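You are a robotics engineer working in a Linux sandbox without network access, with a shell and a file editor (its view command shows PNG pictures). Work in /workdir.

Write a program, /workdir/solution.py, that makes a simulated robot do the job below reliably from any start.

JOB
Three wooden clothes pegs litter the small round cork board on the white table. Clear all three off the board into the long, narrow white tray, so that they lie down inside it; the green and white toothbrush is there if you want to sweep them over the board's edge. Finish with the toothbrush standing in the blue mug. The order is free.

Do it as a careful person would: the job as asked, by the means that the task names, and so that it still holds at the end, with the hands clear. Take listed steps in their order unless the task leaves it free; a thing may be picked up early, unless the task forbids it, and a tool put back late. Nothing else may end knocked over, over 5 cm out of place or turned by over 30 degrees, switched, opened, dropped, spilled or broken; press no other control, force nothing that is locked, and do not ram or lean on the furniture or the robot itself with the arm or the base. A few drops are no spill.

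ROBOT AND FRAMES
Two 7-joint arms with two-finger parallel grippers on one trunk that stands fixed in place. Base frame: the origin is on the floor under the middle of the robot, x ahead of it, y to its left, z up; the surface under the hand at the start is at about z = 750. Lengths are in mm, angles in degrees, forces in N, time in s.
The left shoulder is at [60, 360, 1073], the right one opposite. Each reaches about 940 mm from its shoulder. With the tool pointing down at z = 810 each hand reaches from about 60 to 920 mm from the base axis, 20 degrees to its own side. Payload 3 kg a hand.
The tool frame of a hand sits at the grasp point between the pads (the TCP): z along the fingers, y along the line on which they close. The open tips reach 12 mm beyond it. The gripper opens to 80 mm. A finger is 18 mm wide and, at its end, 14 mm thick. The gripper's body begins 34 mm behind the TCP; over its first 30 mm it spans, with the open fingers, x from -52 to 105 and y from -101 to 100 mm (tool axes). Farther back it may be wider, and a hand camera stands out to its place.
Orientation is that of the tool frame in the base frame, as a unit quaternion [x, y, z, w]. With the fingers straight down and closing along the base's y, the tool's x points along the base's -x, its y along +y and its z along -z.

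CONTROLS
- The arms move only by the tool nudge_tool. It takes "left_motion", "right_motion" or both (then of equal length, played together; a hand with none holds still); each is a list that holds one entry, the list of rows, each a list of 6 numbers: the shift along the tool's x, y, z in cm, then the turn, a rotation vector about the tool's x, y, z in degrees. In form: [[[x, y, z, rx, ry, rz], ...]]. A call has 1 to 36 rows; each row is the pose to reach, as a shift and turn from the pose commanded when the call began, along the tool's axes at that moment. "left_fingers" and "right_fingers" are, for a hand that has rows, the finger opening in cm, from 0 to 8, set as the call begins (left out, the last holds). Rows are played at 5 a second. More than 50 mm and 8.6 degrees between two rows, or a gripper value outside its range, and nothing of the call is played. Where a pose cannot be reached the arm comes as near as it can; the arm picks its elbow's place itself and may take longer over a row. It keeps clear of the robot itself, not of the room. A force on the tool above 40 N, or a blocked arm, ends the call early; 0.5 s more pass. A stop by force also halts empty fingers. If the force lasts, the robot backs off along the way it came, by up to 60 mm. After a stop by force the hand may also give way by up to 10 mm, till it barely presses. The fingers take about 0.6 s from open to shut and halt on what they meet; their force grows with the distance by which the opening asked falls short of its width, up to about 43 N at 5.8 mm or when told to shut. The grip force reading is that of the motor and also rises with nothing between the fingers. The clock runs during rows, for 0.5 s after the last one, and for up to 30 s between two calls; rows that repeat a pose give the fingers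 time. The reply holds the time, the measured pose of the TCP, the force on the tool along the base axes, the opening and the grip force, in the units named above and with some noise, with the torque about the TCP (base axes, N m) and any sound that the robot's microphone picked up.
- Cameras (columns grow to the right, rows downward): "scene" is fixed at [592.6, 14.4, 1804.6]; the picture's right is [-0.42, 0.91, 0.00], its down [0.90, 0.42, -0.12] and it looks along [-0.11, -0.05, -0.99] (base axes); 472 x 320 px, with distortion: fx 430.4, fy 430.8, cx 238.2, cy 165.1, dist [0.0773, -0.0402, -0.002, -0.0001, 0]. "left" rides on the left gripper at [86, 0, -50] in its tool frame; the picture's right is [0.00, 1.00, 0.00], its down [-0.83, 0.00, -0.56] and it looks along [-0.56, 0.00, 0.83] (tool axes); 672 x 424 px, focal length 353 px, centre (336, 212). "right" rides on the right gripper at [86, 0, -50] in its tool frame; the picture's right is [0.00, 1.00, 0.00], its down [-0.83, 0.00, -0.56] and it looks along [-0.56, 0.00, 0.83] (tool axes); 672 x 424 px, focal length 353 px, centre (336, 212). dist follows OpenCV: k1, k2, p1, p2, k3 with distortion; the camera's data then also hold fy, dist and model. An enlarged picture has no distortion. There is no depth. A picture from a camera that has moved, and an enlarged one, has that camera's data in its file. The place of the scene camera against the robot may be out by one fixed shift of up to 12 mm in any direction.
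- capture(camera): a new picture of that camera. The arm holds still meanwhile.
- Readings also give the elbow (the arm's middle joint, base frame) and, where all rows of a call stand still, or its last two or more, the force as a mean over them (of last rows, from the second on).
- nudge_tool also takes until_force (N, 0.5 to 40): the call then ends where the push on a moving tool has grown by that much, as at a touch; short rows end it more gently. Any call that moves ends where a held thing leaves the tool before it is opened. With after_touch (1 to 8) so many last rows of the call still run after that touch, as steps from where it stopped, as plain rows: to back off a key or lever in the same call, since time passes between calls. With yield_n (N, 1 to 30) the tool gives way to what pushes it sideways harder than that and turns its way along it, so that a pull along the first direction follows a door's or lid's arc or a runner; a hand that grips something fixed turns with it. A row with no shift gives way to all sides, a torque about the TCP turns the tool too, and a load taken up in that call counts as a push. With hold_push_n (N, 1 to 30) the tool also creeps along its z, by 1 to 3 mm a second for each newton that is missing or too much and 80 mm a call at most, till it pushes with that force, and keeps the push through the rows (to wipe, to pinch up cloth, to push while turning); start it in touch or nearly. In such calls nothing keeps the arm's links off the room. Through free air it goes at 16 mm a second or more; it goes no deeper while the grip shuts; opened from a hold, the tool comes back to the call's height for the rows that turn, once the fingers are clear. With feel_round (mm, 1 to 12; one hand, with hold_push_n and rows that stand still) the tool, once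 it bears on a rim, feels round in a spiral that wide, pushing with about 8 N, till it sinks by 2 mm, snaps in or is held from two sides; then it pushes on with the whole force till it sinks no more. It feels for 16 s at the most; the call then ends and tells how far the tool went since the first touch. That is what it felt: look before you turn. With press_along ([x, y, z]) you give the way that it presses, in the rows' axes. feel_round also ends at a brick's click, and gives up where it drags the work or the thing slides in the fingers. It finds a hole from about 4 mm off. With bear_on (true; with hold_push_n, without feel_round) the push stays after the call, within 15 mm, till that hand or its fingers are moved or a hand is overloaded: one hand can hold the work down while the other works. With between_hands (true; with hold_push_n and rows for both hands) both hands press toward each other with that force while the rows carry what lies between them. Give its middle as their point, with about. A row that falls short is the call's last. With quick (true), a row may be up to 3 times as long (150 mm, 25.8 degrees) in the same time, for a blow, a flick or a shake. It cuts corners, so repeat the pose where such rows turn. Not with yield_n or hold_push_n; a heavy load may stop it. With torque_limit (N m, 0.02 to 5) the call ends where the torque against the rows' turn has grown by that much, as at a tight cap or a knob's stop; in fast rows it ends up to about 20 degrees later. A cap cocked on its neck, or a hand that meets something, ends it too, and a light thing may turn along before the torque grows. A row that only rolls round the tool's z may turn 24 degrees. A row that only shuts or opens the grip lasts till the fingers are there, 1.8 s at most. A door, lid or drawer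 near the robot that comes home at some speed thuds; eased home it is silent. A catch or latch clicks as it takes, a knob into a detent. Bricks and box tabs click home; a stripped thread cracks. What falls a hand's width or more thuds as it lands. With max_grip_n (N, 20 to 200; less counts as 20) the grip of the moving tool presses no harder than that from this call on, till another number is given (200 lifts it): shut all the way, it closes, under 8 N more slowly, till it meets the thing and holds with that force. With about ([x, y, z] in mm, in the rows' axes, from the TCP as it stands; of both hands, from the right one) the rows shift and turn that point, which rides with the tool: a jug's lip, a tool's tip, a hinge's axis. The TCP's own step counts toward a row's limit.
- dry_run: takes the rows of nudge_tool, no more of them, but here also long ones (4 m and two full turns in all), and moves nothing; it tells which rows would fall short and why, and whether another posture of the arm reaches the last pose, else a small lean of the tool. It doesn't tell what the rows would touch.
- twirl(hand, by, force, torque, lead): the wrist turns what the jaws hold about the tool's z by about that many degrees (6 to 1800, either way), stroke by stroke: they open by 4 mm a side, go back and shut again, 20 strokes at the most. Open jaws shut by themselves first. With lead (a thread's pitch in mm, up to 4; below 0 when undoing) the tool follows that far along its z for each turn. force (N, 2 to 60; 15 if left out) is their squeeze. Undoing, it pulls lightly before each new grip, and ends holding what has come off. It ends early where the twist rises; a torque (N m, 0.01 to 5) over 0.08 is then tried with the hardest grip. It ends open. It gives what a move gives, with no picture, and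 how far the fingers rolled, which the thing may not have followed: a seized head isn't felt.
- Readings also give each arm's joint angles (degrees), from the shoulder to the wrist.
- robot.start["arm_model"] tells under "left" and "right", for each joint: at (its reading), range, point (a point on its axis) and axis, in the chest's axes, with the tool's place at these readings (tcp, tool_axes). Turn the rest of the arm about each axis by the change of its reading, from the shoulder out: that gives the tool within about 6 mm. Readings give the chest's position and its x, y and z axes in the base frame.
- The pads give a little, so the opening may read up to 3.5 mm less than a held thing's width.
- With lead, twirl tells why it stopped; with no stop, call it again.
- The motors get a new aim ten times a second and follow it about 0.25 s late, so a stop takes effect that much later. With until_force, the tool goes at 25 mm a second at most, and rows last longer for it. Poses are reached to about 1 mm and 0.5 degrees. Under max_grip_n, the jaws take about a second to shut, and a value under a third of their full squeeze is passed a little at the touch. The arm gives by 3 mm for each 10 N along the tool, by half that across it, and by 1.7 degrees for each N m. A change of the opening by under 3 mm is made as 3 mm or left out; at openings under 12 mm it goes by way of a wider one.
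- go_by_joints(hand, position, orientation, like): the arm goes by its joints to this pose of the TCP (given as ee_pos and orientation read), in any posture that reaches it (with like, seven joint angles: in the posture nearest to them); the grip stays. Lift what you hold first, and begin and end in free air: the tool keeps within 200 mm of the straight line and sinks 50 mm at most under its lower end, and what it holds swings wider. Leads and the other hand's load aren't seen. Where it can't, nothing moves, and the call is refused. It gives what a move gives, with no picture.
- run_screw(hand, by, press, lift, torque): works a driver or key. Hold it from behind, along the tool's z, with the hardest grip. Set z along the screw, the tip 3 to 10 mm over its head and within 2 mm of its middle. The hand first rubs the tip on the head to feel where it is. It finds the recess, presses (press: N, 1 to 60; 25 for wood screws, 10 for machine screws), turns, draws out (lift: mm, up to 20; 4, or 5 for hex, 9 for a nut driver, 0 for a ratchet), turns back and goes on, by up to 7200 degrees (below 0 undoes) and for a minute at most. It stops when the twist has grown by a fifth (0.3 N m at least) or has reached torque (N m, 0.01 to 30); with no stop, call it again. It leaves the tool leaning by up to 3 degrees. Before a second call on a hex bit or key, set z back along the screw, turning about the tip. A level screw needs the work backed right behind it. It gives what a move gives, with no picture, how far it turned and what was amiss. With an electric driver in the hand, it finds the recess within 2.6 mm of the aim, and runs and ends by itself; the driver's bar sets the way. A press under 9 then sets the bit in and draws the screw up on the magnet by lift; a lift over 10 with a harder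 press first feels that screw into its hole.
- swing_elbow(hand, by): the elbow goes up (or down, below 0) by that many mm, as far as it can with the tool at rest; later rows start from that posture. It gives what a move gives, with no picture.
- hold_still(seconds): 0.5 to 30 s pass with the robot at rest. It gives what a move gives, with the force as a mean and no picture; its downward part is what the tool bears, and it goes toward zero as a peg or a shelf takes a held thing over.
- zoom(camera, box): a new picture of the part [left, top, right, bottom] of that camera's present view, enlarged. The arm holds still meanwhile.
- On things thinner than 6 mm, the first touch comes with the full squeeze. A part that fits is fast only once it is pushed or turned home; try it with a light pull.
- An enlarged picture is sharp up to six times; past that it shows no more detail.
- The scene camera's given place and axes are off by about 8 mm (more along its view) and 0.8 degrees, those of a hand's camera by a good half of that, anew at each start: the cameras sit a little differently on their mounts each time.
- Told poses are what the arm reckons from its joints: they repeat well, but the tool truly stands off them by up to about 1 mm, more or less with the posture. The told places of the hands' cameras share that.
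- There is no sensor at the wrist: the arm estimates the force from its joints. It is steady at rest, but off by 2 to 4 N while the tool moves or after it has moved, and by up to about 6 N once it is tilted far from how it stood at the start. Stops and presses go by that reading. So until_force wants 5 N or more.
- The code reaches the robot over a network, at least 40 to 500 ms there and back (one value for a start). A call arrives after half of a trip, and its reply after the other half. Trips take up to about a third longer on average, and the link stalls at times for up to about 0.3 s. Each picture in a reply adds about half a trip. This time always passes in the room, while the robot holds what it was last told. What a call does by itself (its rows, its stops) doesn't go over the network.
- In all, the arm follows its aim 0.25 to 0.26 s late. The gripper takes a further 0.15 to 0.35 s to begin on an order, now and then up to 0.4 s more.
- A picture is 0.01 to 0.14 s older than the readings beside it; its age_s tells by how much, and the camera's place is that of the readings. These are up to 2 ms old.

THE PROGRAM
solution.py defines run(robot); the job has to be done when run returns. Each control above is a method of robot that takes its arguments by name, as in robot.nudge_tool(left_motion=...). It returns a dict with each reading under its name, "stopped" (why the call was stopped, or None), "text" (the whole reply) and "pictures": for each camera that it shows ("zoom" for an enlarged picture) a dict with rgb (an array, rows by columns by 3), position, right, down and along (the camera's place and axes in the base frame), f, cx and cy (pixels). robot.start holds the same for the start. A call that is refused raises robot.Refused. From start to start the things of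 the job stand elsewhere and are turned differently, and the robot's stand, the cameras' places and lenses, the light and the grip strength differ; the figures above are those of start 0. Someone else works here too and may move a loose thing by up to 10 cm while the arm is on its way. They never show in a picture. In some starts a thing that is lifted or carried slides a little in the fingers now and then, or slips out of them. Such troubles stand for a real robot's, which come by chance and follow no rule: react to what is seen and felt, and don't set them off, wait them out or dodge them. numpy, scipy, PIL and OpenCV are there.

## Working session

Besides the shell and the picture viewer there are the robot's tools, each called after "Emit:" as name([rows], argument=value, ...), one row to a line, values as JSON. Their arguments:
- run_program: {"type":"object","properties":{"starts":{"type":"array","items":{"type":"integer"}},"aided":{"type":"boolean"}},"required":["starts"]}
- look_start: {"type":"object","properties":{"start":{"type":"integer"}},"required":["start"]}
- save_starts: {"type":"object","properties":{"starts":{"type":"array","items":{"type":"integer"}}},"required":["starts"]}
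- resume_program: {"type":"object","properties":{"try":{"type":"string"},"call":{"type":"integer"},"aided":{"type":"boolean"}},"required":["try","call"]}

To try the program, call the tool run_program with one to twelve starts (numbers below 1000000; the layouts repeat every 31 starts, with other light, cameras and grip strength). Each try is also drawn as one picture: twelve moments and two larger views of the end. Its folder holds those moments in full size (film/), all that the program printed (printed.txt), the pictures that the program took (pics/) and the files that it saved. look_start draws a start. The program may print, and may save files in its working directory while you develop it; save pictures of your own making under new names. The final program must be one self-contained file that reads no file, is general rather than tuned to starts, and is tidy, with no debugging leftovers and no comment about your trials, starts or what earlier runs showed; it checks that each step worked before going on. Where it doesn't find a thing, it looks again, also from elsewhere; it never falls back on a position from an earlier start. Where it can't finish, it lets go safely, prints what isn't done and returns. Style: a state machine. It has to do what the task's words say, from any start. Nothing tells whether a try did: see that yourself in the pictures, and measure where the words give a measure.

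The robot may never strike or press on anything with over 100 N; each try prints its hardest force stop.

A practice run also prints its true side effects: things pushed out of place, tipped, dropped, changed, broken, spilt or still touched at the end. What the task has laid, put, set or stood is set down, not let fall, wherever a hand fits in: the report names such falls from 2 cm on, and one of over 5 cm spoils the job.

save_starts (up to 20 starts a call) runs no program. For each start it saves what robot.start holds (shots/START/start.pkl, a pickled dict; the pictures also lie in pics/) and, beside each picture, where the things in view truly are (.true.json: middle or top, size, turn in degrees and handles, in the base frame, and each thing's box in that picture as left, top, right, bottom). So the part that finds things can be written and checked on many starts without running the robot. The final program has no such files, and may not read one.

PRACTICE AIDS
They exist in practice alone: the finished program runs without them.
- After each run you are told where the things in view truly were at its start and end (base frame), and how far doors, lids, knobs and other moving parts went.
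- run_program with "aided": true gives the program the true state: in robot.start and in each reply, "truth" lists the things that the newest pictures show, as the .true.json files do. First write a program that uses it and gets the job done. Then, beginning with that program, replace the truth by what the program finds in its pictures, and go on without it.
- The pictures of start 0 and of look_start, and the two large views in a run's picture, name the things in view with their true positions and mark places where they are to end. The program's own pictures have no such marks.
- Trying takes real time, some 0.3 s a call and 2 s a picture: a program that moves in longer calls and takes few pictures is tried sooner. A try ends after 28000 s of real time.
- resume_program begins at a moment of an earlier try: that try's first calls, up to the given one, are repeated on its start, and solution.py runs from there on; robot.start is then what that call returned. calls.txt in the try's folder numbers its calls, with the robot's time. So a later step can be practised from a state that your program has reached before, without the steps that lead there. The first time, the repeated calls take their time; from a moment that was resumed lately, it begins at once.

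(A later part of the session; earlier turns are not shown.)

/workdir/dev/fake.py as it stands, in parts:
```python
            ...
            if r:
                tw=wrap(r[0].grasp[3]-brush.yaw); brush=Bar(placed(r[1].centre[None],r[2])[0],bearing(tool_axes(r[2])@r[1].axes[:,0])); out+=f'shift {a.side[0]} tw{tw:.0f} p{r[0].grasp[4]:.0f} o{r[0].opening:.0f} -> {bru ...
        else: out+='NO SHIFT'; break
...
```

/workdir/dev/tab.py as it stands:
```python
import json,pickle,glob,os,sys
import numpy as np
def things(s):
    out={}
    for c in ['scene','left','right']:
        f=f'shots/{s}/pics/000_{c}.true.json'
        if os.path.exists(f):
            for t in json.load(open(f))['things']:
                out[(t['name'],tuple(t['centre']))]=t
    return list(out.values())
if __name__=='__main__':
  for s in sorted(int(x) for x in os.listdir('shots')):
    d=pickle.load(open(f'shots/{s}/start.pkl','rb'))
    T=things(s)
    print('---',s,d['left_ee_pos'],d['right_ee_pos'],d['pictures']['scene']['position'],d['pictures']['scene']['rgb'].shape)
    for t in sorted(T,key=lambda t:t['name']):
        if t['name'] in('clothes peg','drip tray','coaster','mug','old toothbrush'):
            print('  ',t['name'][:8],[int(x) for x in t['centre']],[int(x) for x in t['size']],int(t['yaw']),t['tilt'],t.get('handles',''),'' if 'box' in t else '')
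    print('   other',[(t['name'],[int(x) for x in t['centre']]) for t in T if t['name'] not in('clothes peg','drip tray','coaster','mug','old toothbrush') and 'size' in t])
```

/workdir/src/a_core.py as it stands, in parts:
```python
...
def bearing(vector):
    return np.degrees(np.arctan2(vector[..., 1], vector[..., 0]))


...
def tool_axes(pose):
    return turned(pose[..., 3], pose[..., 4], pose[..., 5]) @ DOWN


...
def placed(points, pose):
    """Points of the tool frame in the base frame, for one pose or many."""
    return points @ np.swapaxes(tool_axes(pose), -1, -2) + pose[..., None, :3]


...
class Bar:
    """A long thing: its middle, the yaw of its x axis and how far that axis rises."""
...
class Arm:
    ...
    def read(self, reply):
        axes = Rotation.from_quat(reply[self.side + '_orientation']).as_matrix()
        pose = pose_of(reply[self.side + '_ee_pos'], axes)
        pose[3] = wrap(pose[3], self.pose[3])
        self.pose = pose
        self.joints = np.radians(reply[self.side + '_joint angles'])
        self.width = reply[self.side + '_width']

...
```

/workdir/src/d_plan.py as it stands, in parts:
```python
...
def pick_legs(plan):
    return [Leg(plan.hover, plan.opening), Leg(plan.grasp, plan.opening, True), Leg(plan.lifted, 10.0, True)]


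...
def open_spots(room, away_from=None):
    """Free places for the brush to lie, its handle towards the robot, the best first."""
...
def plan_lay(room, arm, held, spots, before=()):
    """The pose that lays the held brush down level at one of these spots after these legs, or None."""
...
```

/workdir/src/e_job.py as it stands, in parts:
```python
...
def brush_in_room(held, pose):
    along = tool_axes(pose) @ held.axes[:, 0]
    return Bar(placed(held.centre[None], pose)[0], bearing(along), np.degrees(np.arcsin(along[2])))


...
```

```bash
cd /workdir; python - <<'E'
s=open('dev/fake.py').read()
s=s.replace("brush=Bar(placed(r[1].centre[None],r[2])[0],bearing(tool_axes(r[2])@r[1].axes[:,0]))","brush=brush_in_room(r[1],plan_lay(room,a,r[1],open_spots(room,brush),pick_legs(r[0])))")
open('dev/fake.py','w').write(s)
E
export PEGS=0; (timeout 560 python dev/fake.py $(seq 0 15) > view/f1.txt 2>&1 & timeout 560 python dev/fake.py $(seq 16 30) > view/f2.txt 2>&1; wait); cat view/f1.txt view/f2.txt | sed 's/0.0s | //g' | tr '\n' '|'
```

```text
0 l shift r tw0 p0 o40 -> [380.  40.] 0; r tw0 p28 o40 OK 1.2s|1 l l tw-30 p18 o69 OK 0.4s|2 l l tw-15 p18 o61 OK 0.5s|3 l r tw0 p28 o40 OK 0.4s|4 r r tw30 p28 o69 OK 0.4s|5 l l tw0 p28 o40 OK 0.8s|6 l r tw30 p28 o69 OK 0.5s|7 l r tw-0 p28 o40 OK 0.5s|8 l r tw0 p28 o40 OK 0.9s|9 l l tw0 p28 o40 OK 2.5s|10 l r tw0 p28 o40 OK 0.4s|11 l r tw30 p28 o69 OK 0.5s|12 l r tw0 p28 o40 OK 0.6s|13 r r tw0 p28 o40 OK 0.6s|14 r r tw30 p28 o45 OK 0.4s|15 l shift r tw-180 p0 o40 -> [460. -40.] 0; l tw-0 p28 o40 OK 2.5s|16 l shift l tw0 p0 o40 -> [420.   0.] 0; r tw0 p28 o40 OK 1.7s|17 r l tw30 p18 o45 OK 0.8s|18 l r tw-30 p28 o45 OK 0.4s|19 l shift l tw0 p0 o40 -> [420.   0.] 0; l tw0 p28 o40 OK 1.1s|20 l r tw0 p28 o40 OK 0.5s|21 l r tw0 p28 o40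 OK 0.4s|22 l l tw-15 p28 o40 OK 0.4s|23 l l tw0 p28 o40 OK 0.3s|24 l l tw-0 p28 o40 OK 0.3s|25 l r tw30 p18 o69 OK 0.5s|26 l r tw0 p28 o40 OK 0.3s|27 l r tw0 p28 o40 OK 0.6s|28 l shift r tw-180 p20 o40 -> [ 380. -200.] -30; r tw0 p28 o40 OK 1.4s|29 l r tw-30 p28 o45 OK 0.5s|30 r r tw0 p28 o40 OK 0.4s|
```

Emit:
run_program(starts=[0,1,2,4,5,6,13,15,16,17,19,28], aided=true)

```text
start 0: the program ran to its end; ended at 202 s after 133 calls; force stops 0; side effects: none; picture: runs/007_start0/film.png
truly, at the start (base frame, mm): clothes peg middle [666.0, 77.0, 784.0], turned 87.0 degrees; drip tray middle [646.0, 164.0, 761.0], turned 88.0 degrees; clothes peg middle [610.0, 79.0, 784.0], turned 87.0 degrees; clothes peg middle [638.0, 78.0, 784.0], turned 87.0 degrees; old toothbrush middle [516.0, -348.0, 758.0], turned 67.0 degrees; mug middle [581.0, -134.0, 797.0], turned -85.0 degrees; spray bottle trigger middle [636.0, -308.0, 975.0], turned to -0.0 degrees (shut 0.0, open 20.0); spray bottle middle [671.0, -320.0, 885.0], turned -20.0 degrees; measuring jug middle [675.0, -475.0, 822.0], turned -90.0 degrees; coaster middle [632.0, 76.0, 776.0], turned 87.0 degrees; blue cold water paddle middle [850.0, 398.0, 950.0], turned to -0.0 degrees (shut 0.0, open 20.0); dispenser plug middle [770.0, -575.0, 930.0], turned 180.0 degrees; red hot water paddle middle [854.0, 501.0, 950.0], turned to -0.0 degrees (shut 0.0, open 20.0)
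truly, at the end (base frame, mm): clothes peg middle [661.0, 173.0, 758.0], turned 89.0 degrees; drip tray middle [647.0, 164.0, 761.0], turned 88.0 degrees; clothes peg middle [628.0, 186.0, 758.0], turned 89.0 degrees; clothes peg middle [645.0, 182.0, 758.0], turned 87.0 degrees; old toothbrush middle [587.0, -97.0, 838.0], turned 74.0 degrees; mug middle [581.0, -134.0, 797.0], turned -85.0 degrees; spray bottle trigger middle [636.0, -308.0, 975.0], turned to -0.0 degrees (shut 0.0, open 20.0)
truly, parts that move: spray bottle trigger turns from 0 (shut) to 20 (open) degrees: -0 at the start, -0 to -0 on the way, -0 at the end; blue cold water paddle turns from 0 (shut) to 20 (open) degrees: -0 at the start, -0 to -0 on the way, -0 at the end; red hot water paddle turns from 0 (shut) to 20 (open) degrees: -0 at the start, -0 to -0 on the way, -0 at the end

start 1: the program ran to its end; ended at 141 s after 88 calls; force stops 0; side effects: none; picture: runs/007_start1/film.png
truly, at the start (base frame, mm): clothes peg middle [532.0, 187.0, 784.0], turned -93.0 degrees; drip tray middle [552.0, 100.0, 761.0], turned -92.0 degrees; clothes peg middle [588.0, 184.0, 784.0], turned -93.0 degrees; clothes peg middle [560.0, 186.0, 784.0], turned -93.0 degrees; old toothbrush middle [435.0, -134.0, 758.0], turned -41.0 degrees; mug middle [658.0, 38.0, 797.0], turned 86.0 degrees; spray bottle trigger middle [580.0, -206.0, 975.0], turned to -0.0 degrees (shut 0.0, open 20.0); spray bottle middle [615.0, -218.0, 885.0], turned -20.0 degrees; blue cold water paddle middle [850.0, 348.0, 950.0], turned to -0.0 degrees (shut 0.0, open 20.0); coaster middle [566.0, 188.0, 776.0], turned -93.0 degrees; measuring jug middle [620.0, -373.0, 822.0], turned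 -90.0 degrees; red hot water paddle middle [854.0, 450.0, 950.0], turned to -0.0 degrees (shut 0.0, open 20.0)
truly, at the end (base frame, mm): clothes peg middle [539.0, 77.0, 758.0], turned -88.0 degrees; drip tray middle [552.0, 99.0, 761.0], turned -92.0 degrees; clothes peg middle [571.0, 77.0, 758.0], turned -92.0 degrees; clothes peg middle [555.0, 83.0, 758.0], turned -92.0 degrees; old toothbrush middle [435.0, -134.0, 758.0], turned -41.0 degrees; mug middle [658.0, 38.0, 797.0], turned 86.0 degrees; spray bottle trigger middle [580.0, -206.0, 975.0], turned to -0.0 degrees (shut 0.0, open 20.0); measuring jug middle [620.0, -373.0, 822.0], turned -90.0 degrees; spray bottle middle [615.0, -218.0, 885.0], turned -20.0 degrees
truly, parts that move: spray bottle trigger turns from 0 (shut) to 20 (open) degrees: -0 at the start, -0 to -0 on the way, -0 at the end; blue cold water paddle turns from 0 (shut) to 20 (open) degrees: -0 at the start, -0 to -0 on the way, -0 at the end; red hot water paddle turns from 0 (shut) to 20 (open) degrees: -0 at the start, -0 to -0 on the way, -0 at the end
Not done: the toothbrush does not stand in the mug.

start 2: the program ran to its end; ended at 186 s after 93 calls; force stops 0; side effects: none; picture: runs/007_start2/film.png
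truly, at the start (base frame, mm): clothes peg middle [407.0, 187.0, 784.0], turned -91.0 degrees; drip tray middle [430.0, 100.0, 761.0], turned -90.0 degrees; clothes peg middle [463.0, 186.0, 784.0], turned -91.0 degrees; clothes peg middle [435.0, 186.0, 784.0], turned -91.0 degrees; old toothbrush middle [399.0, -161.0, 758.0], turned -93.0 degrees; mug middle [578.0, -143.0, 797.0], turned 139.0 degrees; spray bottle trigger middle [461.0, -308.0, 975.0], turned to -0.0 degrees (shut 0.0, open 20.0); spray bottle middle [496.0, -320.0, 885.0], turned -20.0 degrees; coaster middle [441.0, 188.0, 776.0], turned -91.0 degrees; measuring jug middle [501.0, -475.0, 822.0], turned -90.0 degrees
truly, at the end (base frame, mm): clothes peg middle [416.0, 82.0, 758.0], turned -87.0 degrees; drip tray middle [430.0, 99.0, 761.0], turned -90.0 degrees; clothes peg middle [450.0, 82.0, 758.0], turned -90.0 degrees; clothes peg middle [433.0, 85.0, 758.0], turned -90.0 degrees; old toothbrush middle [589.0, -175.0, 838.0], turned -103.0 degrees; mug middle [578.0, -143.0, 797.0], turned 139.0 degrees; spray bottle trigger middle [461.0, -308.0, 975.0], turned to -0.0 degrees (shut 0.0, open 20.0); spray bottle middle [496.0, -320.0, 885.0], turned -20.0 degrees; measuring jug middle [501.0, -475.0, 822.0], turned -90.0 degrees
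truly, parts that move: spray bottle trigger turns from 0 (shut) to 20 (open) degrees: -0 at the start, -0 to -0 on the way, -0 at the end; blue cold water paddle turns from 0 (shut) to 20 (open) degrees: -0 at the start, -0 to -0 on the way, -0 at the end; red hot water paddle turns from 0 (shut) to 20 (open) degrees: -0 at the start, -0 to -0 on the way, -0 at the end

start 4: the program ran to its end; ended at 195 s after 110 calls; force stops 0; side effects: none; picture: runs/007_start4/film.png
truly, at the start (base frame, mm): clothes peg middle [562.0, -49.0, 784.0], turned 27.0 degrees; drip tray middle [628.0, 12.0, 761.0], turned 28.0 degrees; clothes peg middle [536.0, 1.0, 784.0], turned 27.0 degrees; clothes peg middle [549.0, -24.0, 784.0], turned 27.0 degrees; old toothbrush middle [472.0, -400.0, 758.0], turned 45.0 degrees; mug middle [599.0, -208.0, 797.0], turned -25.0 degrees; spray bottle trigger middle [610.0, -408.0, 975.0], turned to -0.0 degrees (shut 0.0, open 20.0); blue cold water paddle middle [850.0, 298.0, 950.0], turned to -0.0 degrees (shut 0.0, open 20.0); coaster middle [544.0, -20.0, 776.0], turned 27.0 degrees; dry dropping middle [711.0, 278.0, 752.0], turned -35.0 degrees; spray bottle middle [645.0, -420.0, 885.0], turned -20.0 degrees; red hot water paddle middle [854.0, 401.0, 950.0], turned to -0.0 degrees (shut 0.0, open 20.0); measuring jug middle [649.0, -575.0, 822.0], turned -90.0 degrees; water dispenser middle [990.0, 347.0, 942.0], turned -92.0 degrees
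truly, at the end (base frame, mm): clothes peg middle [646.0, 7.0, 758.0], turned 29.0 degrees; drip tray middle [628.0, 12.0, 761.0], turned 28.0 degrees; clothes peg middle [636.0, 38.0, 758.0], turned 28.0 degrees; clothes peg middle [647.0, 25.0, 758.0], turned 29.0 degrees; old toothbrush middle [597.0, -185.0, 838.0], turned 64.0 degrees; mug middle [599.0, -208.0, 797.0], turned -25.0 degrees; spray bottle trigger middle [610.0, -408.0, 975.0], turned to -0.0 degrees (shut 0.0, open 20.0); spray bottle middle [645.0, -420.0, 885.0], turned -20.0 degrees
truly, parts that move: spray bottle trigger turns from 0 (shut) to 20 (open) degrees: -0 at the start, -0 to -0 on the way, -0 at the end; blue cold water paddle turns from 0 (shut) to 20 (open) degrees: -0 at the start, -0 to -0 on the way, -0 at the end; red hot water paddle turns from 0 (shut) to 20 (open) degrees: -0 at the start, -0 to -0 on the way, -0 at the end

start 5: the program ran to its end; ended at 147 s after 91 calls; force stops 0; side effects: none; picture: runs/007_start5/film.png
truly, at the start (base frame, mm): clothes peg middle [655.0, 87.0, 784.0], turned 173.0 degrees; drip tray middle [566.0, 73.0, 761.0], turned 174.0 degrees; clothes peg middle [648.0, 31.0, 784.0], turned 173.0 degrees; clothes peg middle [651.0, 59.0, 784.0], turned 173.0 degrees; old toothbrush middle [332.0, -184.0, 758.0], turned -101.0 degrees; mug middle [673.0, -164.0, 797.0], turned 125.0 degrees; spray bottle trigger middle [482.0, -358.0, 975.0], turned to -0.0 degrees (shut 0.0, open 20.0); spray bottle middle [517.0, -370.0, 885.0], turned -20.0 degrees; blue cold water paddle middle [850.0, 348.0, 950.0], turned to -0.0 degrees (shut 0.0, open 20.0); measuring jug middle [521.0, -525.0, 822.0],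 turned -90.0 degrees; coaster middle [653.0, 53.0, 776.0], turned 173.0 degrees
truly, at the end (base frame, mm): clothes peg middle [553.0, 86.0, 758.0], turned 176.0 degrees; drip tray middle [566.0, 73.0, 761.0], turned 175.0 degrees; clothes peg middle [542.0, 56.0, 758.0], turned 174.0 degrees; clothes peg middle [540.0, 72.0, 758.0], turned 175.0 degrees; old toothbrush middle [687.0, -199.0, 838.0], turned -88.0 degrees; mug middle [673.0, -164.0, 797.0], turned 125.0 degrees; spray bottle trigger middle [482.0, -358.0, 975.0], turned to -0.0 degrees (shut 0.0, open 20.0); spray bottle middle [517.0, -370.0, 885.0], turned -20.0 degrees; measuring jug middle [521.0, -525.0, 822.0], turned -90.0 degrees
truly, parts that move: spray bottle trigger turns from 0 (shut) to 20 (open) degrees: -0 at the start, -0 to -0 on the way, -0 at the end; blue cold water paddle turns from 0 (shut) to 20 (open) degrees: -0 at the start, -0 to -0 on the way, -0 at the end; red hot water paddle turns from 0 (shut) to 20 (open) degrees: -0 at the start, -0 to -0 on the way, -0 at the end

start 6: the program ran to its end; ended at 290 s after 169 calls; force stops 6, the hardest at 40 N; side effects: none; picture: runs/007_start6/film.png
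truly, at the start (base frame, mm): clothes peg middle [688.0, 285.0, 784.0], turned -115.0 degrees; drip tray middle [674.0, 196.0, 761.0], turned -114.0 degrees; clothes peg middle [739.0, 261.0, 784.0], turned -115.0 degrees; clothes peg middle [714.0, 273.0, 784.0], turned -115.0 degrees; old toothbrush middle [475.0, -294.0, 758.0], turned -118.0 degrees; mug middle [602.0, -63.0, 797.0], turned -105.0 degrees; spray bottle trigger middle [580.0, -277.0, 975.0], turned to -0.0 degrees (shut 0.0, open 20.0); spray bottle middle [615.0, -289.0, 885.0], turned -20.0 degrees; blue cold water paddle middle [850.0, 398.0, 950.0], turned to -0.0 degrees (shut 0.0, open 20.0); coaster middle [720.0, 273.0, 776.0], turned -115.0 degrees; red hot water paddle middle [854.0, 500.0, 950.0], turned to -0.0 degrees (shut 0.0, open 20.0); measuring jug middle [620.0, -445.0, 822.0], turned -90.0 degrees
truly, at the end (base frame, mm): clothes peg middle [652.0, 176.0, 758.0], turned -110.0 degrees; drip tray middle [674.0, 195.0, 761.0], turned -114.0 degrees; clothes peg middle [685.0, 171.0, 758.0], turned -114.0 degrees; clothes peg middle [668.0, 174.0, 758.0], turned -114.0 degrees; old toothbrush middle [604.0, -26.0, 838.0], turned 104.0 degrees; mug middle [602.0, -63.0, 797.0], turned -105.0 degrees; spray bottle trigger middle [580.0, -277.0, 975.0], turned to -0.0 degrees (shut 0.0, open 20.0); spray bottle middle [615.0, -289.0, 885.0], turned -20.0 degrees; measuring jug middle [620.0, -445.0, 822.0], turned -90.0 degrees
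truly, parts that move: spray bottle trigger turns from 0 (shut) to 20 (open) degrees: -0 at the start, -0 to -0 on the way, -0 at the end; blue cold water paddle turns from 0 (shut) to 20 (open) degrees: -0 at the start, -0 to -0 on the way, -0 at the end; red hot water paddle turns from 0 (shut) to 20 (open) degrees: -0 at the start, -0 to -0 on the way, -0 at the end

start 13: the program ran to its end; ended at 172 s after 98 calls; force stops 0; side effects: none; picture: runs/007_start13/film.png
truly, at the start (base frame, mm): clothes peg middle [556.0, -86.0, 784.0], turned 30.0 degrees; drip tray middle [619.0, -22.0, 761.0], turned 31.0 degrees; clothes peg middle [528.0, -37.0, 784.0], turned 30.0 degrees; clothes peg middle [542.0, -62.0, 784.0], turned 30.0 degrees; old toothbrush middle [423.0, -339.0, 758.0], turned 137.0 degrees; mug middle [565.0, -188.0, 797.0], turned -157.0 degrees; spray bottle trigger middle [580.0, -370.0, 975.0], turned to -0.0 degrees (shut 0.0, open 20.0); spray bottle middle [615.0, -382.0, 885.0], turned -20.0 degrees; blue cold water paddle middle [850.0, 298.0, 950.0], turned to -0.0 degrees (shut 0.0, open 20.0); coaster middle [537.0, -58.0, 776.0], turned 30.0 degrees; dry dropping middle [711.0, 278.0, 752.0], turned -35.0 degrees; red hot water paddle middle [854.0, 400.0, 950.0], turned to -0.0 degrees (shut 0.0, open 20.0); measuring jug middle [620.0, -537.0, 822.0], turned -90.0 degrees
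truly, at the end (base frame, mm): clothes peg middle [628.0, -11.0, 758.0], turned 29.0 degrees; drip tray middle [623.0, -20.0, 761.0], turned 31.0 degrees; clothes peg middle [626.0, 4.0, 758.0], turned 31.0 degrees; clothes peg middle [643.0, -20.0, 758.0], turned 33.0 degrees; old toothbrush middle [581.0, -161.0, 838.0], turned 91.0 degrees; mug middle [565.0, -188.0, 797.0], turned -157.0 degrees; spray bottle trigger middle [580.0, -370.0, 975.0], turned to -0.0 degrees (shut 0.0, open 20.0); spray bottle middle [615.0, -382.0, 885.0], turned -20.0 degrees
truly, parts that move: spray bottle trigger turns from 0 (shut) to 20 (open) degrees: -0 at the start, -0 to -0 on the way, -0 at the end; blue cold water paddle turns from 0 (shut) to 20 (open) degrees: -0 at the start, -0 to -0 on the way, -0 at the end; red hot water paddle turns from 0 (shut) to 20 (open) degrees: -0 at the start, -0 to -0 on the way, -0 at the end

start 15: the program ran to its end; ended at 193 s after 114 calls; force stops 0; side effects: none; picture: runs/007_start15/film.png
truly, at the start (base frame, mm): clothes peg middle [576.0, 294.0, 784.0], turned -91.0 degrees; drip tray middle [599.0, 207.0, 761.0], turned -90.0 degrees; clothes peg middle [632.0, 294.0, 784.0], turned -91.0 degrees; clothes peg middle [604.0, 294.0, 784.0], turned -91.0 degrees; old toothbrush middle [684.0, -28.0, 758.0], turned -14.0 degrees; mug middle [734.0, 96.0, 797.0], turned 19.0 degrees; spray bottle trigger middle [630.0, -199.0, 975.0], turned to -0.0 degrees (shut 0.0, open 20.0); spray bottle middle [665.0, -211.0, 885.0], turned -20.0 degrees; coaster middle [610.0, 296.0, 776.0], turned -91.0 degrees; measuring jug middle [670.0, -367.0, 822.0], turned -90.0 degrees; blue cold water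 paddle middle [900.0, 348.0, 950.0], turned to -0.0 degrees (shut 0.0, open 20.0)
truly, at the end (base frame, mm): clothes peg middle [588.0, 194.0, 758.0], turned -90.0 degrees; drip tray middle [599.0, 207.0, 761.0], turned -90.0 degrees; clothes peg middle [619.0, 189.0, 758.0], turned -90.0 degrees; clothes peg middle [602.0, 189.0, 758.0], turned -90.0 degrees; old toothbrush middle [719.0, 70.0, 838.0], turned -78.0 degrees; mug middle [734.0, 96.0, 797.0], turned 19.0 degrees; spray bottle trigger middle [630.0, -199.0, 975.0], turned to -0.0 degrees (shut 0.0, open 20.0)
truly, parts that move: spray bottle trigger turns from 0 (shut) to 20 (open) degrees: -0 at the start, -0 to -0 on the way, -0 at the end; blue cold water paddle turns from 0 (shut) to 20 (open) degrees: -0 at the start, -0 to -0 on the way, -0 at the end; red hot water paddle turns from 0 (shut) to 20 (open) degrees: -0 at the start, -0 to -0 on the way, -0 at the end

start 16: the program ran to its end; ended at 254 s after 120 calls; force stops 0; side effects: none; picture: runs/007_start16/film.png
truly, at the start (base frame, mm): clothes peg middle [714.0, 74.0, 784.0], turned 132.0 degrees; drip tray middle [638.0, 122.0, 761.0], turned 133.0 degrees; clothes peg middle [672.0, 36.0, 784.0], turned 132.0 degrees; clothes peg middle [693.0, 55.0, 784.0], turned 132.0 degrees; old toothbrush middle [338.0, -333.0, 758.0], turned -78.0 degrees; mug middle [655.0, -351.0, 797.0], turned -175.0 degrees; spray bottle trigger middle [478.0, -358.0, 975.0], turned to -0.0 degrees (shut 0.0, open 20.0); spray bottle middle [513.0, -370.0, 885.0], turned -20.0 degrees; blue cold water paddle middle [850.0, 348.0, 950.0], turned to -0.0 degrees (shut 0.0, open 20.0); measuring jug middle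 [517.0, -525.0, 822.0], turned -90.0 degrees; coaster middle [690.0, 50.0, 776.0], turned 132.0 degrees; red hot water paddle middle [854.0, 451.0, 950.0], turned to -0.0 degrees (shut 0.0, open 20.0)
truly, at the end (base frame, mm): clothes peg middle [635.0, 144.0, 758.0], turned 137.0 degrees; drip tray middle [638.0, 122.0, 761.0], turned 133.0 degrees; clothes peg middle [612.0, 122.0, 758.0], turned 134.0 degrees; clothes peg middle [626.0, 130.0, 758.0], turned 133.0 degrees; old toothbrush middle [659.0, -335.0, 838.0], turned 136.0 degrees; mug middle [655.0, -351.0, 797.0], turned -175.0 degrees; spray bottle trigger middle [478.0, -358.0, 975.0], turned to -0.0 degrees (shut 0.0, open 20.0); spray bottle middle [513.0, -370.0, 885.0], turned -20.0 degrees; measuring jug middle [517.0, -525.0, 822.0], turned -90.0 degrees
truly, parts that move: spray bottle trigger turns from 0 (shut) to 20 (open) degrees: -0 at the start, -0 to -0 on the way, -0 at the end; blue cold water paddle turns from 0 (shut) to 20 (open) degrees: -0 at the start, -0 to -0 on the way, -0 at the end; red hot water paddle turns from 0 (shut) to 20 (open) degrees: -0 at the start, -0 to -0 on the way, -0 at the end

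start 17: the program ran to its end; ended at 204 s after 107 calls; force stops 0; side effects: none; picture: runs/007_start17/film.png
truly, at the start (base frame, mm): clothes peg middle [578.0, -144.0, 784.0], turned 45.0 degrees; drip tray middle [623.0, -67.0, 761.0], turned 46.0 degrees; clothes peg middle [539.0, -105.0, 784.0], turned 45.0 degrees; clothes peg middle [559.0, -124.0, 784.0], turned 45.0 degrees; old toothbrush middle [372.0, -289.0, 758.0], turned -28.0 degrees; mug middle [701.0, 99.0, 797.0], turned 6.0 degrees; spray bottle trigger middle [580.0, -289.0, 975.0], turned to -0.0 degrees (shut 0.0, open 20.0); spray bottle middle [615.0, -301.0, 885.0], turned -20.0 degrees; measuring jug middle [620.0, -456.0, 822.0], turned -90.0 degrees; coaster middle [553.0, -122.0, 776.0], turned 44.0 degrees; blue cold water paddle middle [850.0, 348.0, 950.0], turned to -0.0 degrees (shut 0.0, open 20.0)
truly, at the end (base frame, mm): clothes peg middle [641.0, -65.0, 758.0], turned 46.0 degrees; drip tray middle [623.0, -67.0, 761.0], turned 46.0 degrees; clothes peg middle [621.0, -40.0, 758.0], turned 46.0 degrees; clothes peg middle [634.0, -51.0, 758.0], turned 46.0 degrees; old toothbrush middle [689.0, 78.0, 837.0], turned -72.0 degrees; mug middle [701.0, 99.0, 797.0], turned 6.0 degrees; spray bottle trigger middle [580.0, -289.0, 975.0], turned to -0.0 degrees (shut 0.0, open 20.0); spray bottle middle [615.0, -301.0, 885.0], turned -20.0 degrees; measuring jug middle [620.0, -456.0, 822.0], turned -90.0 degrees
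truly, parts that move: spray bottle trigger turns from 0 (shut) to 20 (open) degrees: -0 at the start, -0 to -0 on the way, -0 at the end; blue cold water paddle turns from 0 (shut) to 20 (open) degrees: -0 at the start, -0 to -0 on the way, -0 at the end; red hot water paddle turns from 0 (shut) to 20 (open) degrees: -0 at the start, -0 to -0 on the way, -0 at the end

start 19: the program ran to its end; ended at 247 s after 125 calls; force stops 0; side effects: none; picture: runs/007_start19/film.png
truly, at the start (base frame, mm): clothes peg middle [652.0, 327.0, 784.0], turned -94.0 degrees; drip tray middle [670.0, 239.0, 761.0], turned -93.0 degrees; clothes peg middle [708.0, 323.0, 784.0], turned -94.0 degrees; clothes peg middle [680.0, 325.0, 784.0], turned -94.0 degrees; old toothbrush middle [590.0, 48.0, 758.0], turned -27.0 degrees; mug middle [730.0, 31.0, 797.0], turned -90.0 degrees; spray bottle trigger middle [630.0, -139.0, 975.0], turned to -0.0 degrees (shut 0.0, open 20.0); spray bottle middle [665.0, -151.0, 885.0], turned -20.0 degrees; measuring jug middle [670.0, -306.0, 822.0], turned -90.0 degrees; coaster middle [686.0, 327.0, 776.0], turned -94.0 degrees
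truly, at the end (base frame, mm): clothes peg middle [659.0, 225.0, 758.0], turned -93.0 degrees; drip tray middle [670.0, 239.0, 761.0], turned -93.0 degrees; clothes peg middle [688.0, 219.0, 758.0], turned -94.0 degrees; clothes peg middle [672.0, 220.0, 758.0], turned -93.0 degrees; old toothbrush middle [737.0, 30.0, 838.0], turned -72.0 degrees; mug middle [730.0, 31.0, 797.0], turned -90.0 degrees; spray bottle trigger middle [630.0, -139.0, 975.0], turned to -0.0 degrees (shut 0.0, open 20.0)
truly, parts that move: spray bottle trigger turns from 0 (shut) to 20 (open) degrees: -0 at the start, -0 to -0 on the way, -0 at the end; blue cold water paddle turns from 0 (shut) to 20 (open) degrees: -0 at the start, -0 to -0 on the way, -0 at the end; red hot water paddle turns from 0 (shut) to 20 (open) degrees: -0 at the start, -0 to -0 on the way, -0 at the end

start 28: the program ran to its end; ended at 189 s after 117 calls; force stops 0; side effects: none; picture: runs/007_start28/film.png
truly, at the start (base frame, mm): clothes peg middle [491.0, 87.0, 784.0], turned -91.0 degrees; drip tray middle [514.0, 0.0, 761.0], turned -90.0 degrees; clothes peg middle [547.0, 86.0, 784.0], turned -91.0 degrees; clothes peg middle [519.0, 86.0, 784.0], turned -91.0 degrees; old toothbrush middle [359.0, -432.0, 758.0], turned -139.0 degrees; mug middle [681.0, -33.0, 797.0], turned 69.0 degrees; spray bottle trigger middle [546.0, -408.0, 975.0], turned to -0.0 degrees (shut 0.0, open 20.0); blue cold water paddle middle [850.0, 298.0, 950.0], turned to -0.0 degrees (shut 0.0, open 20.0); red hot water paddle middle [854.0, 401.0, 950.0], turned to -0.0 degrees (shut 0.0, open 20.0); spray bottle middle [581.0, -420.0, 885.0], turned -20.0 degrees; dry dropping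 middle [711.0, 278.0, 752.0], turned -35.0 degrees; measuring jug middle [585.0, -575.0, 822.0], turned -90.0 degrees; coaster middle [525.0, 88.0, 776.0], turned -91.0 degrees; water dispenser middle [990.0, 347.0, 942.0], turned -92.0 degrees
truly, at the end (base frame, mm): clothes peg middle [501.0, -14.0, 758.0], turned -88.0 degrees; drip tray middle [514.0, 0.0, 761.0], turned -90.0 degrees; clothes peg middle [534.0, -19.0, 758.0], turned -89.0 degrees; clothes peg middle [516.0, -18.0, 758.0], turned -89.0 degrees; old toothbrush middle [672.0, -30.0, 837.0], turned 92.0 degrees; mug middle [681.0, -33.0, 797.0], turned 69.0 degrees; spray bottle trigger middle [546.0, -408.0, 975.0], turned to -0.0 degrees (shut 0.0, open 20.0); spray bottle middle [581.0, -420.0, 885.0], turned -20.0 degrees
truly, parts that move: spray bottle trigger turns from 0 (shut) to 20 (open) degrees: -0 at the start, -0 to -0 on the way, -0 at the end; blue cold water paddle turns from 0 (shut) to 20 (open) degrees: -0 at the start, -0 to -0 on the way, -0 at the end; red hot water paddle turns from 0 (shut) to 20 (open) degrees: -0 at the start, -0 to -0 on the way, -0 at the end
```

```bash
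cd /workdir; grep -H '!!' runs/007_*/trace.txt | cut -c10-260; grep -h '^stand' runs/007_*/trace.txt; tail -n 9 runs/007_start1/trace.txt; grep -v 'pegs\|held' runs/007_start6/trace.txt | grep -v '!!' | tail -n 22
```

```text
start0/trace.txt:  !! call 90 CHOOSE_ARM stopped in row 12 (right hand): the arm was blocked; the commanded pose is now the measured one [411.4, -291.5, 1156.8] [2.1, 1.5, 0.5] 79.9
start0/trace.txt:  !! call 92 CHOOSE_ARM stopped in row 2 (right hand): the arm was blocked (forearm on something outside); the commanded pose is now the measured one [410.2, -301.0, 1178.7] [0.7, -0.6, 1.0] 79.9
start0/trace.txt:  !! call 131 FINISH stopped in row 10 (right hand): the arm was blocked (forearm on something outside); the commanded pose is now the measured one [416.9, -342.2, 1185.0] [0.9, 3.1, 1.0] 79.9
start17/trace.txt:  !! call 80 PICK_BRUSH stopped in row 2 (left hand): the held thing left the tool; the commanded pose is now the measured one [393.8, -301.2, 780.3] [-1.1, 0.0, -0.4] 0.0
start4/trace.txt:  !! call 79 PICK_BRUSH stopped in row 2 (right hand): the held thing left the tool; the commanded pose is now the measured one [478.0, -379.9, 780.7] [-0.3, -0.5, -3.1] 0.0
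start6/trace.txt:  !! call 78 PICK_BRUSH stopped in row 1 (right hand): the force on the tool passed its limit at 40 N (the readings are from after the stop); the commanded pose is now the me [452.5, -317.5, 771.2] [0.8, 0.3, 3.0] 0.0
start6/trace.txt:  !! call 90 PICK_BRUSH stopped in row 2 (right hand): the force on the tool passed its limit at 40 N (the readings are from after the stop); the commanded pose is now the me [455.7, -316.1, 771.2] [2.5, -0.9, 4.3] 0.0
start6/trace.txt:  !! call 102 PICK_BRUSH stopped in row 1 (right hand): the force on the tool passed its limit at 40 N (the readings are from after the stop); the commanded pose is now the me [446.1, -314.5, 771.0] [1.6, -0.1, 2.4] 0.0
start6/trace.txt:  !! call 114 PICK_BRUSH stopped in row 1 (right hand): the force on the tool passed its limit at 40 N (the readings are from after the stop); the commanded pose is now the me [448.7, -310.9, 771.2] [2.0, -1.9, 4.6] 0.0
start6/trace.txt:  !! call 127 PICK_BRUSH stopped in row 1 (right hand): the force on the tool passed its limit at 40 N (the readings are from after the stop); the commanded pose is now the me [442.6, -311.4, 770.9] [2.3, -1.5, 6.3] 0.0
start6/trace.txt:  !! call 139 PICK_BRUSH stopped in row 1 (right hand): the force on the tool passed its limit at 40 N (the readings are from after the stop); the commanded pose is now the me [442.4, -307.3, 771.4] [2.5, -1.8, 7.4] 0.0
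stand [ 0.1  0.7 -0.8  0.3 -0.1 -0.2] [586. -89. 870.  75. -36.   0.] 7.8
stand [-0.3  0.2  1.4  0.3  0.   0. ] [ 582. -154.  870.   90.  -36.    0.] 7.9
stand [ 0.  -0.3 -0.9 -0.2  0.2  0.3] [723.  65. 874. -75. -42.   0.] 8.2
stand [ 0.2  0.4  1.3 -0.1  0.   0.1] [ 656. -331.  874.  135.  -42.    0.] 7.8
stand [ 0.  -0.4  1.8  0.4 -0.4 -0.4] [689.  72. 874. -75. -52.   0.] 8.3
stand [ 0.3 -1.1 -1.4  0.  -0.   0.1] [737.  25. 874. -75. -42.   0.] 8.2
stand [ 0.  -0.2 -1.9  0.1 -0.2 -0.1] [ 586. -181.  874. -105.  -52.    0.] 8.4
stand [-0.9  0.6 -0.7  0.2 -0.1 -0.1] [674. -25. 874.  90. -42.   0.] 8.0
stand [ 0.2 -0.1  1.1  0.7 -0.3 -0.3] [ 594. -178.  874.   60.  -42.    0.] 8.0
stand [-0.  -0.5  0.1 -0.4  0.2  0.3] [ 684. -205.  874.  -90.  -42.    0.] 8.0
stand [ 0.2  0.  -1.1 -0.1  0.   0. ] [600. -20. 874. 105. -42.   0.] 8.2
 68    95s PICK_BRUSH -> CHOOSE_ARM left [485, -127, 948, -71, 5, 0] w77.4 cpu 0.7
 72   102s CHOOSE_ARM -> PICK_BRUSH left [399, 380, 1199, 0, 0, 0] w77.4 cpu 0.5
 73   107s PICK_BRUSH -> CHOOSE_ARM left [484, -126, 950, -71, 5, 0] w77.4 cpu 0.6
 77   113s CHOOSE_ARM -> PICK_BRUSH left [401, 380, 1199, 0, 0, 0] w77.4 cpu 0.5
 78   118s PICK_BRUSH -> CHOOSE_ARM left [485, -125, 951, -71, 5, 0] w77.4 cpu 0.6
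 82   124s CHOOSE_ARM -> PICK_BRUSH left [401, 381, 1199, 0, 0, 0] w77.4 cpu 0.4
 83   129s PICK_BRUSH -> CHOOSE_ARM left [483, -126, 948, -71, 5, 0] w77.4 cpu 0.7
Not done: the toothbrush does not stand in the mug.
 87   136s FINISH -> None left [403, 380, 1200, 0, 0, 0] w77.4 cpu 0.0
 19    23s PICK_PEG -> PLACE_PEG left [739, 261, 793, -25, 0, 0] w71.4 cpu 0.0
 24    31s PLACE_PEG -> LOOK_AT_PEGS left [685, 171, 810, -24, 0, 0] w78.4 cpu 0.0
 31    44s LOOK_AT_PEGS -> PICK_PEG left [676, 282, 930, -24, 5, 0] w78.4 cpu 0.7
 35    47s PICK_PEG -> PLACE_PEG left [714, 273, 793, -25, 0, 0] w71.4 cpu 0.0
 40    54s PLACE_PEG -> LOOK_AT_PEGS left [669, 175, 812, -24, 0, 0] w78.4 cpu 0.1
 47    70s LOOK_AT_PEGS -> PICK_PEG left [676, 282, 930, -24, 5, 0] w78.4 cpu 0.7
 51    73s PICK_PEG -> PLACE_PEG left [689, 285, 792, -25, 0, 0] w71.4 cpu 0.0
 56    80s PLACE_PEG -> LOOK_AT_PEGS left [652, 177, 814, -20, 0, 0] w78.4 cpu 0.0
 63    92s LOOK_AT_PEGS -> CHOOSE_ARM left [677, 282, 930, -24, 5, 0] w78.4 cpu 0.1
 67    96s CHOOSE_ARM -> PICK_BRUSH right [400, -380, 1199, 0, 0, 0] w80.1 cpu 0.5
 68    98s PICK_BRUSH -> PICK_BRUSH right [453, -317, 815, -88, 28, 0] w68.2 cpu 0.7
 80   122s PICK_BRUSH -> PICK_BRUSH right [455, -315, 816, -87, 28, 0] w44.9 cpu 1.1
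 92   143s PICK_BRUSH -> PICK_BRUSH right [447, -316, 815, -91, 28, 0] w61.4 cpu 1.1
104   165s PICK_BRUSH -> CHOOSE_ARM right [449, -311, 816, -86, 28, 0] w40.0 cpu 1.4
116   186s CHOOSE_ARM -> PICK_BRUSH right [399, -382, 1200, 0, 0, 0] w80.1 cpu 1.0
117   191s PICK_BRUSH -> PICK_BRUSH right [442, -311, 815, -82, 28, 0] w61.0 cpu 1.4
129   215s PICK_BRUSH -> PICK_BRUSH right [441, -307, 815, -77, 28, 0] w40.0 cpu 0.8
141   234s PICK_BRUSH -> STAND_BRUSH right [450, -303, 781, -88, 28, 0] w8.2 cpu 0.8
stand [ 0.2  0.  -1.1 -0.1  0.   0. ] [600. -20. 874. 105. -42.   0.] 8.2
153   250s STAND_BRUSH -> LOOK_FOR_BRUSH right [612, -65, 926, 105, -42, -1] w26.2 cpu 1.0
164   281s LOOK_FOR_BRUSH -> FINISH right [571, 22, 1069, 32, 5, 0] w80.1 cpu 0.1
168   287s FINISH -> None right [399, -380, 1198, 0, 0, 0] w80.1 cpu 0.0
```

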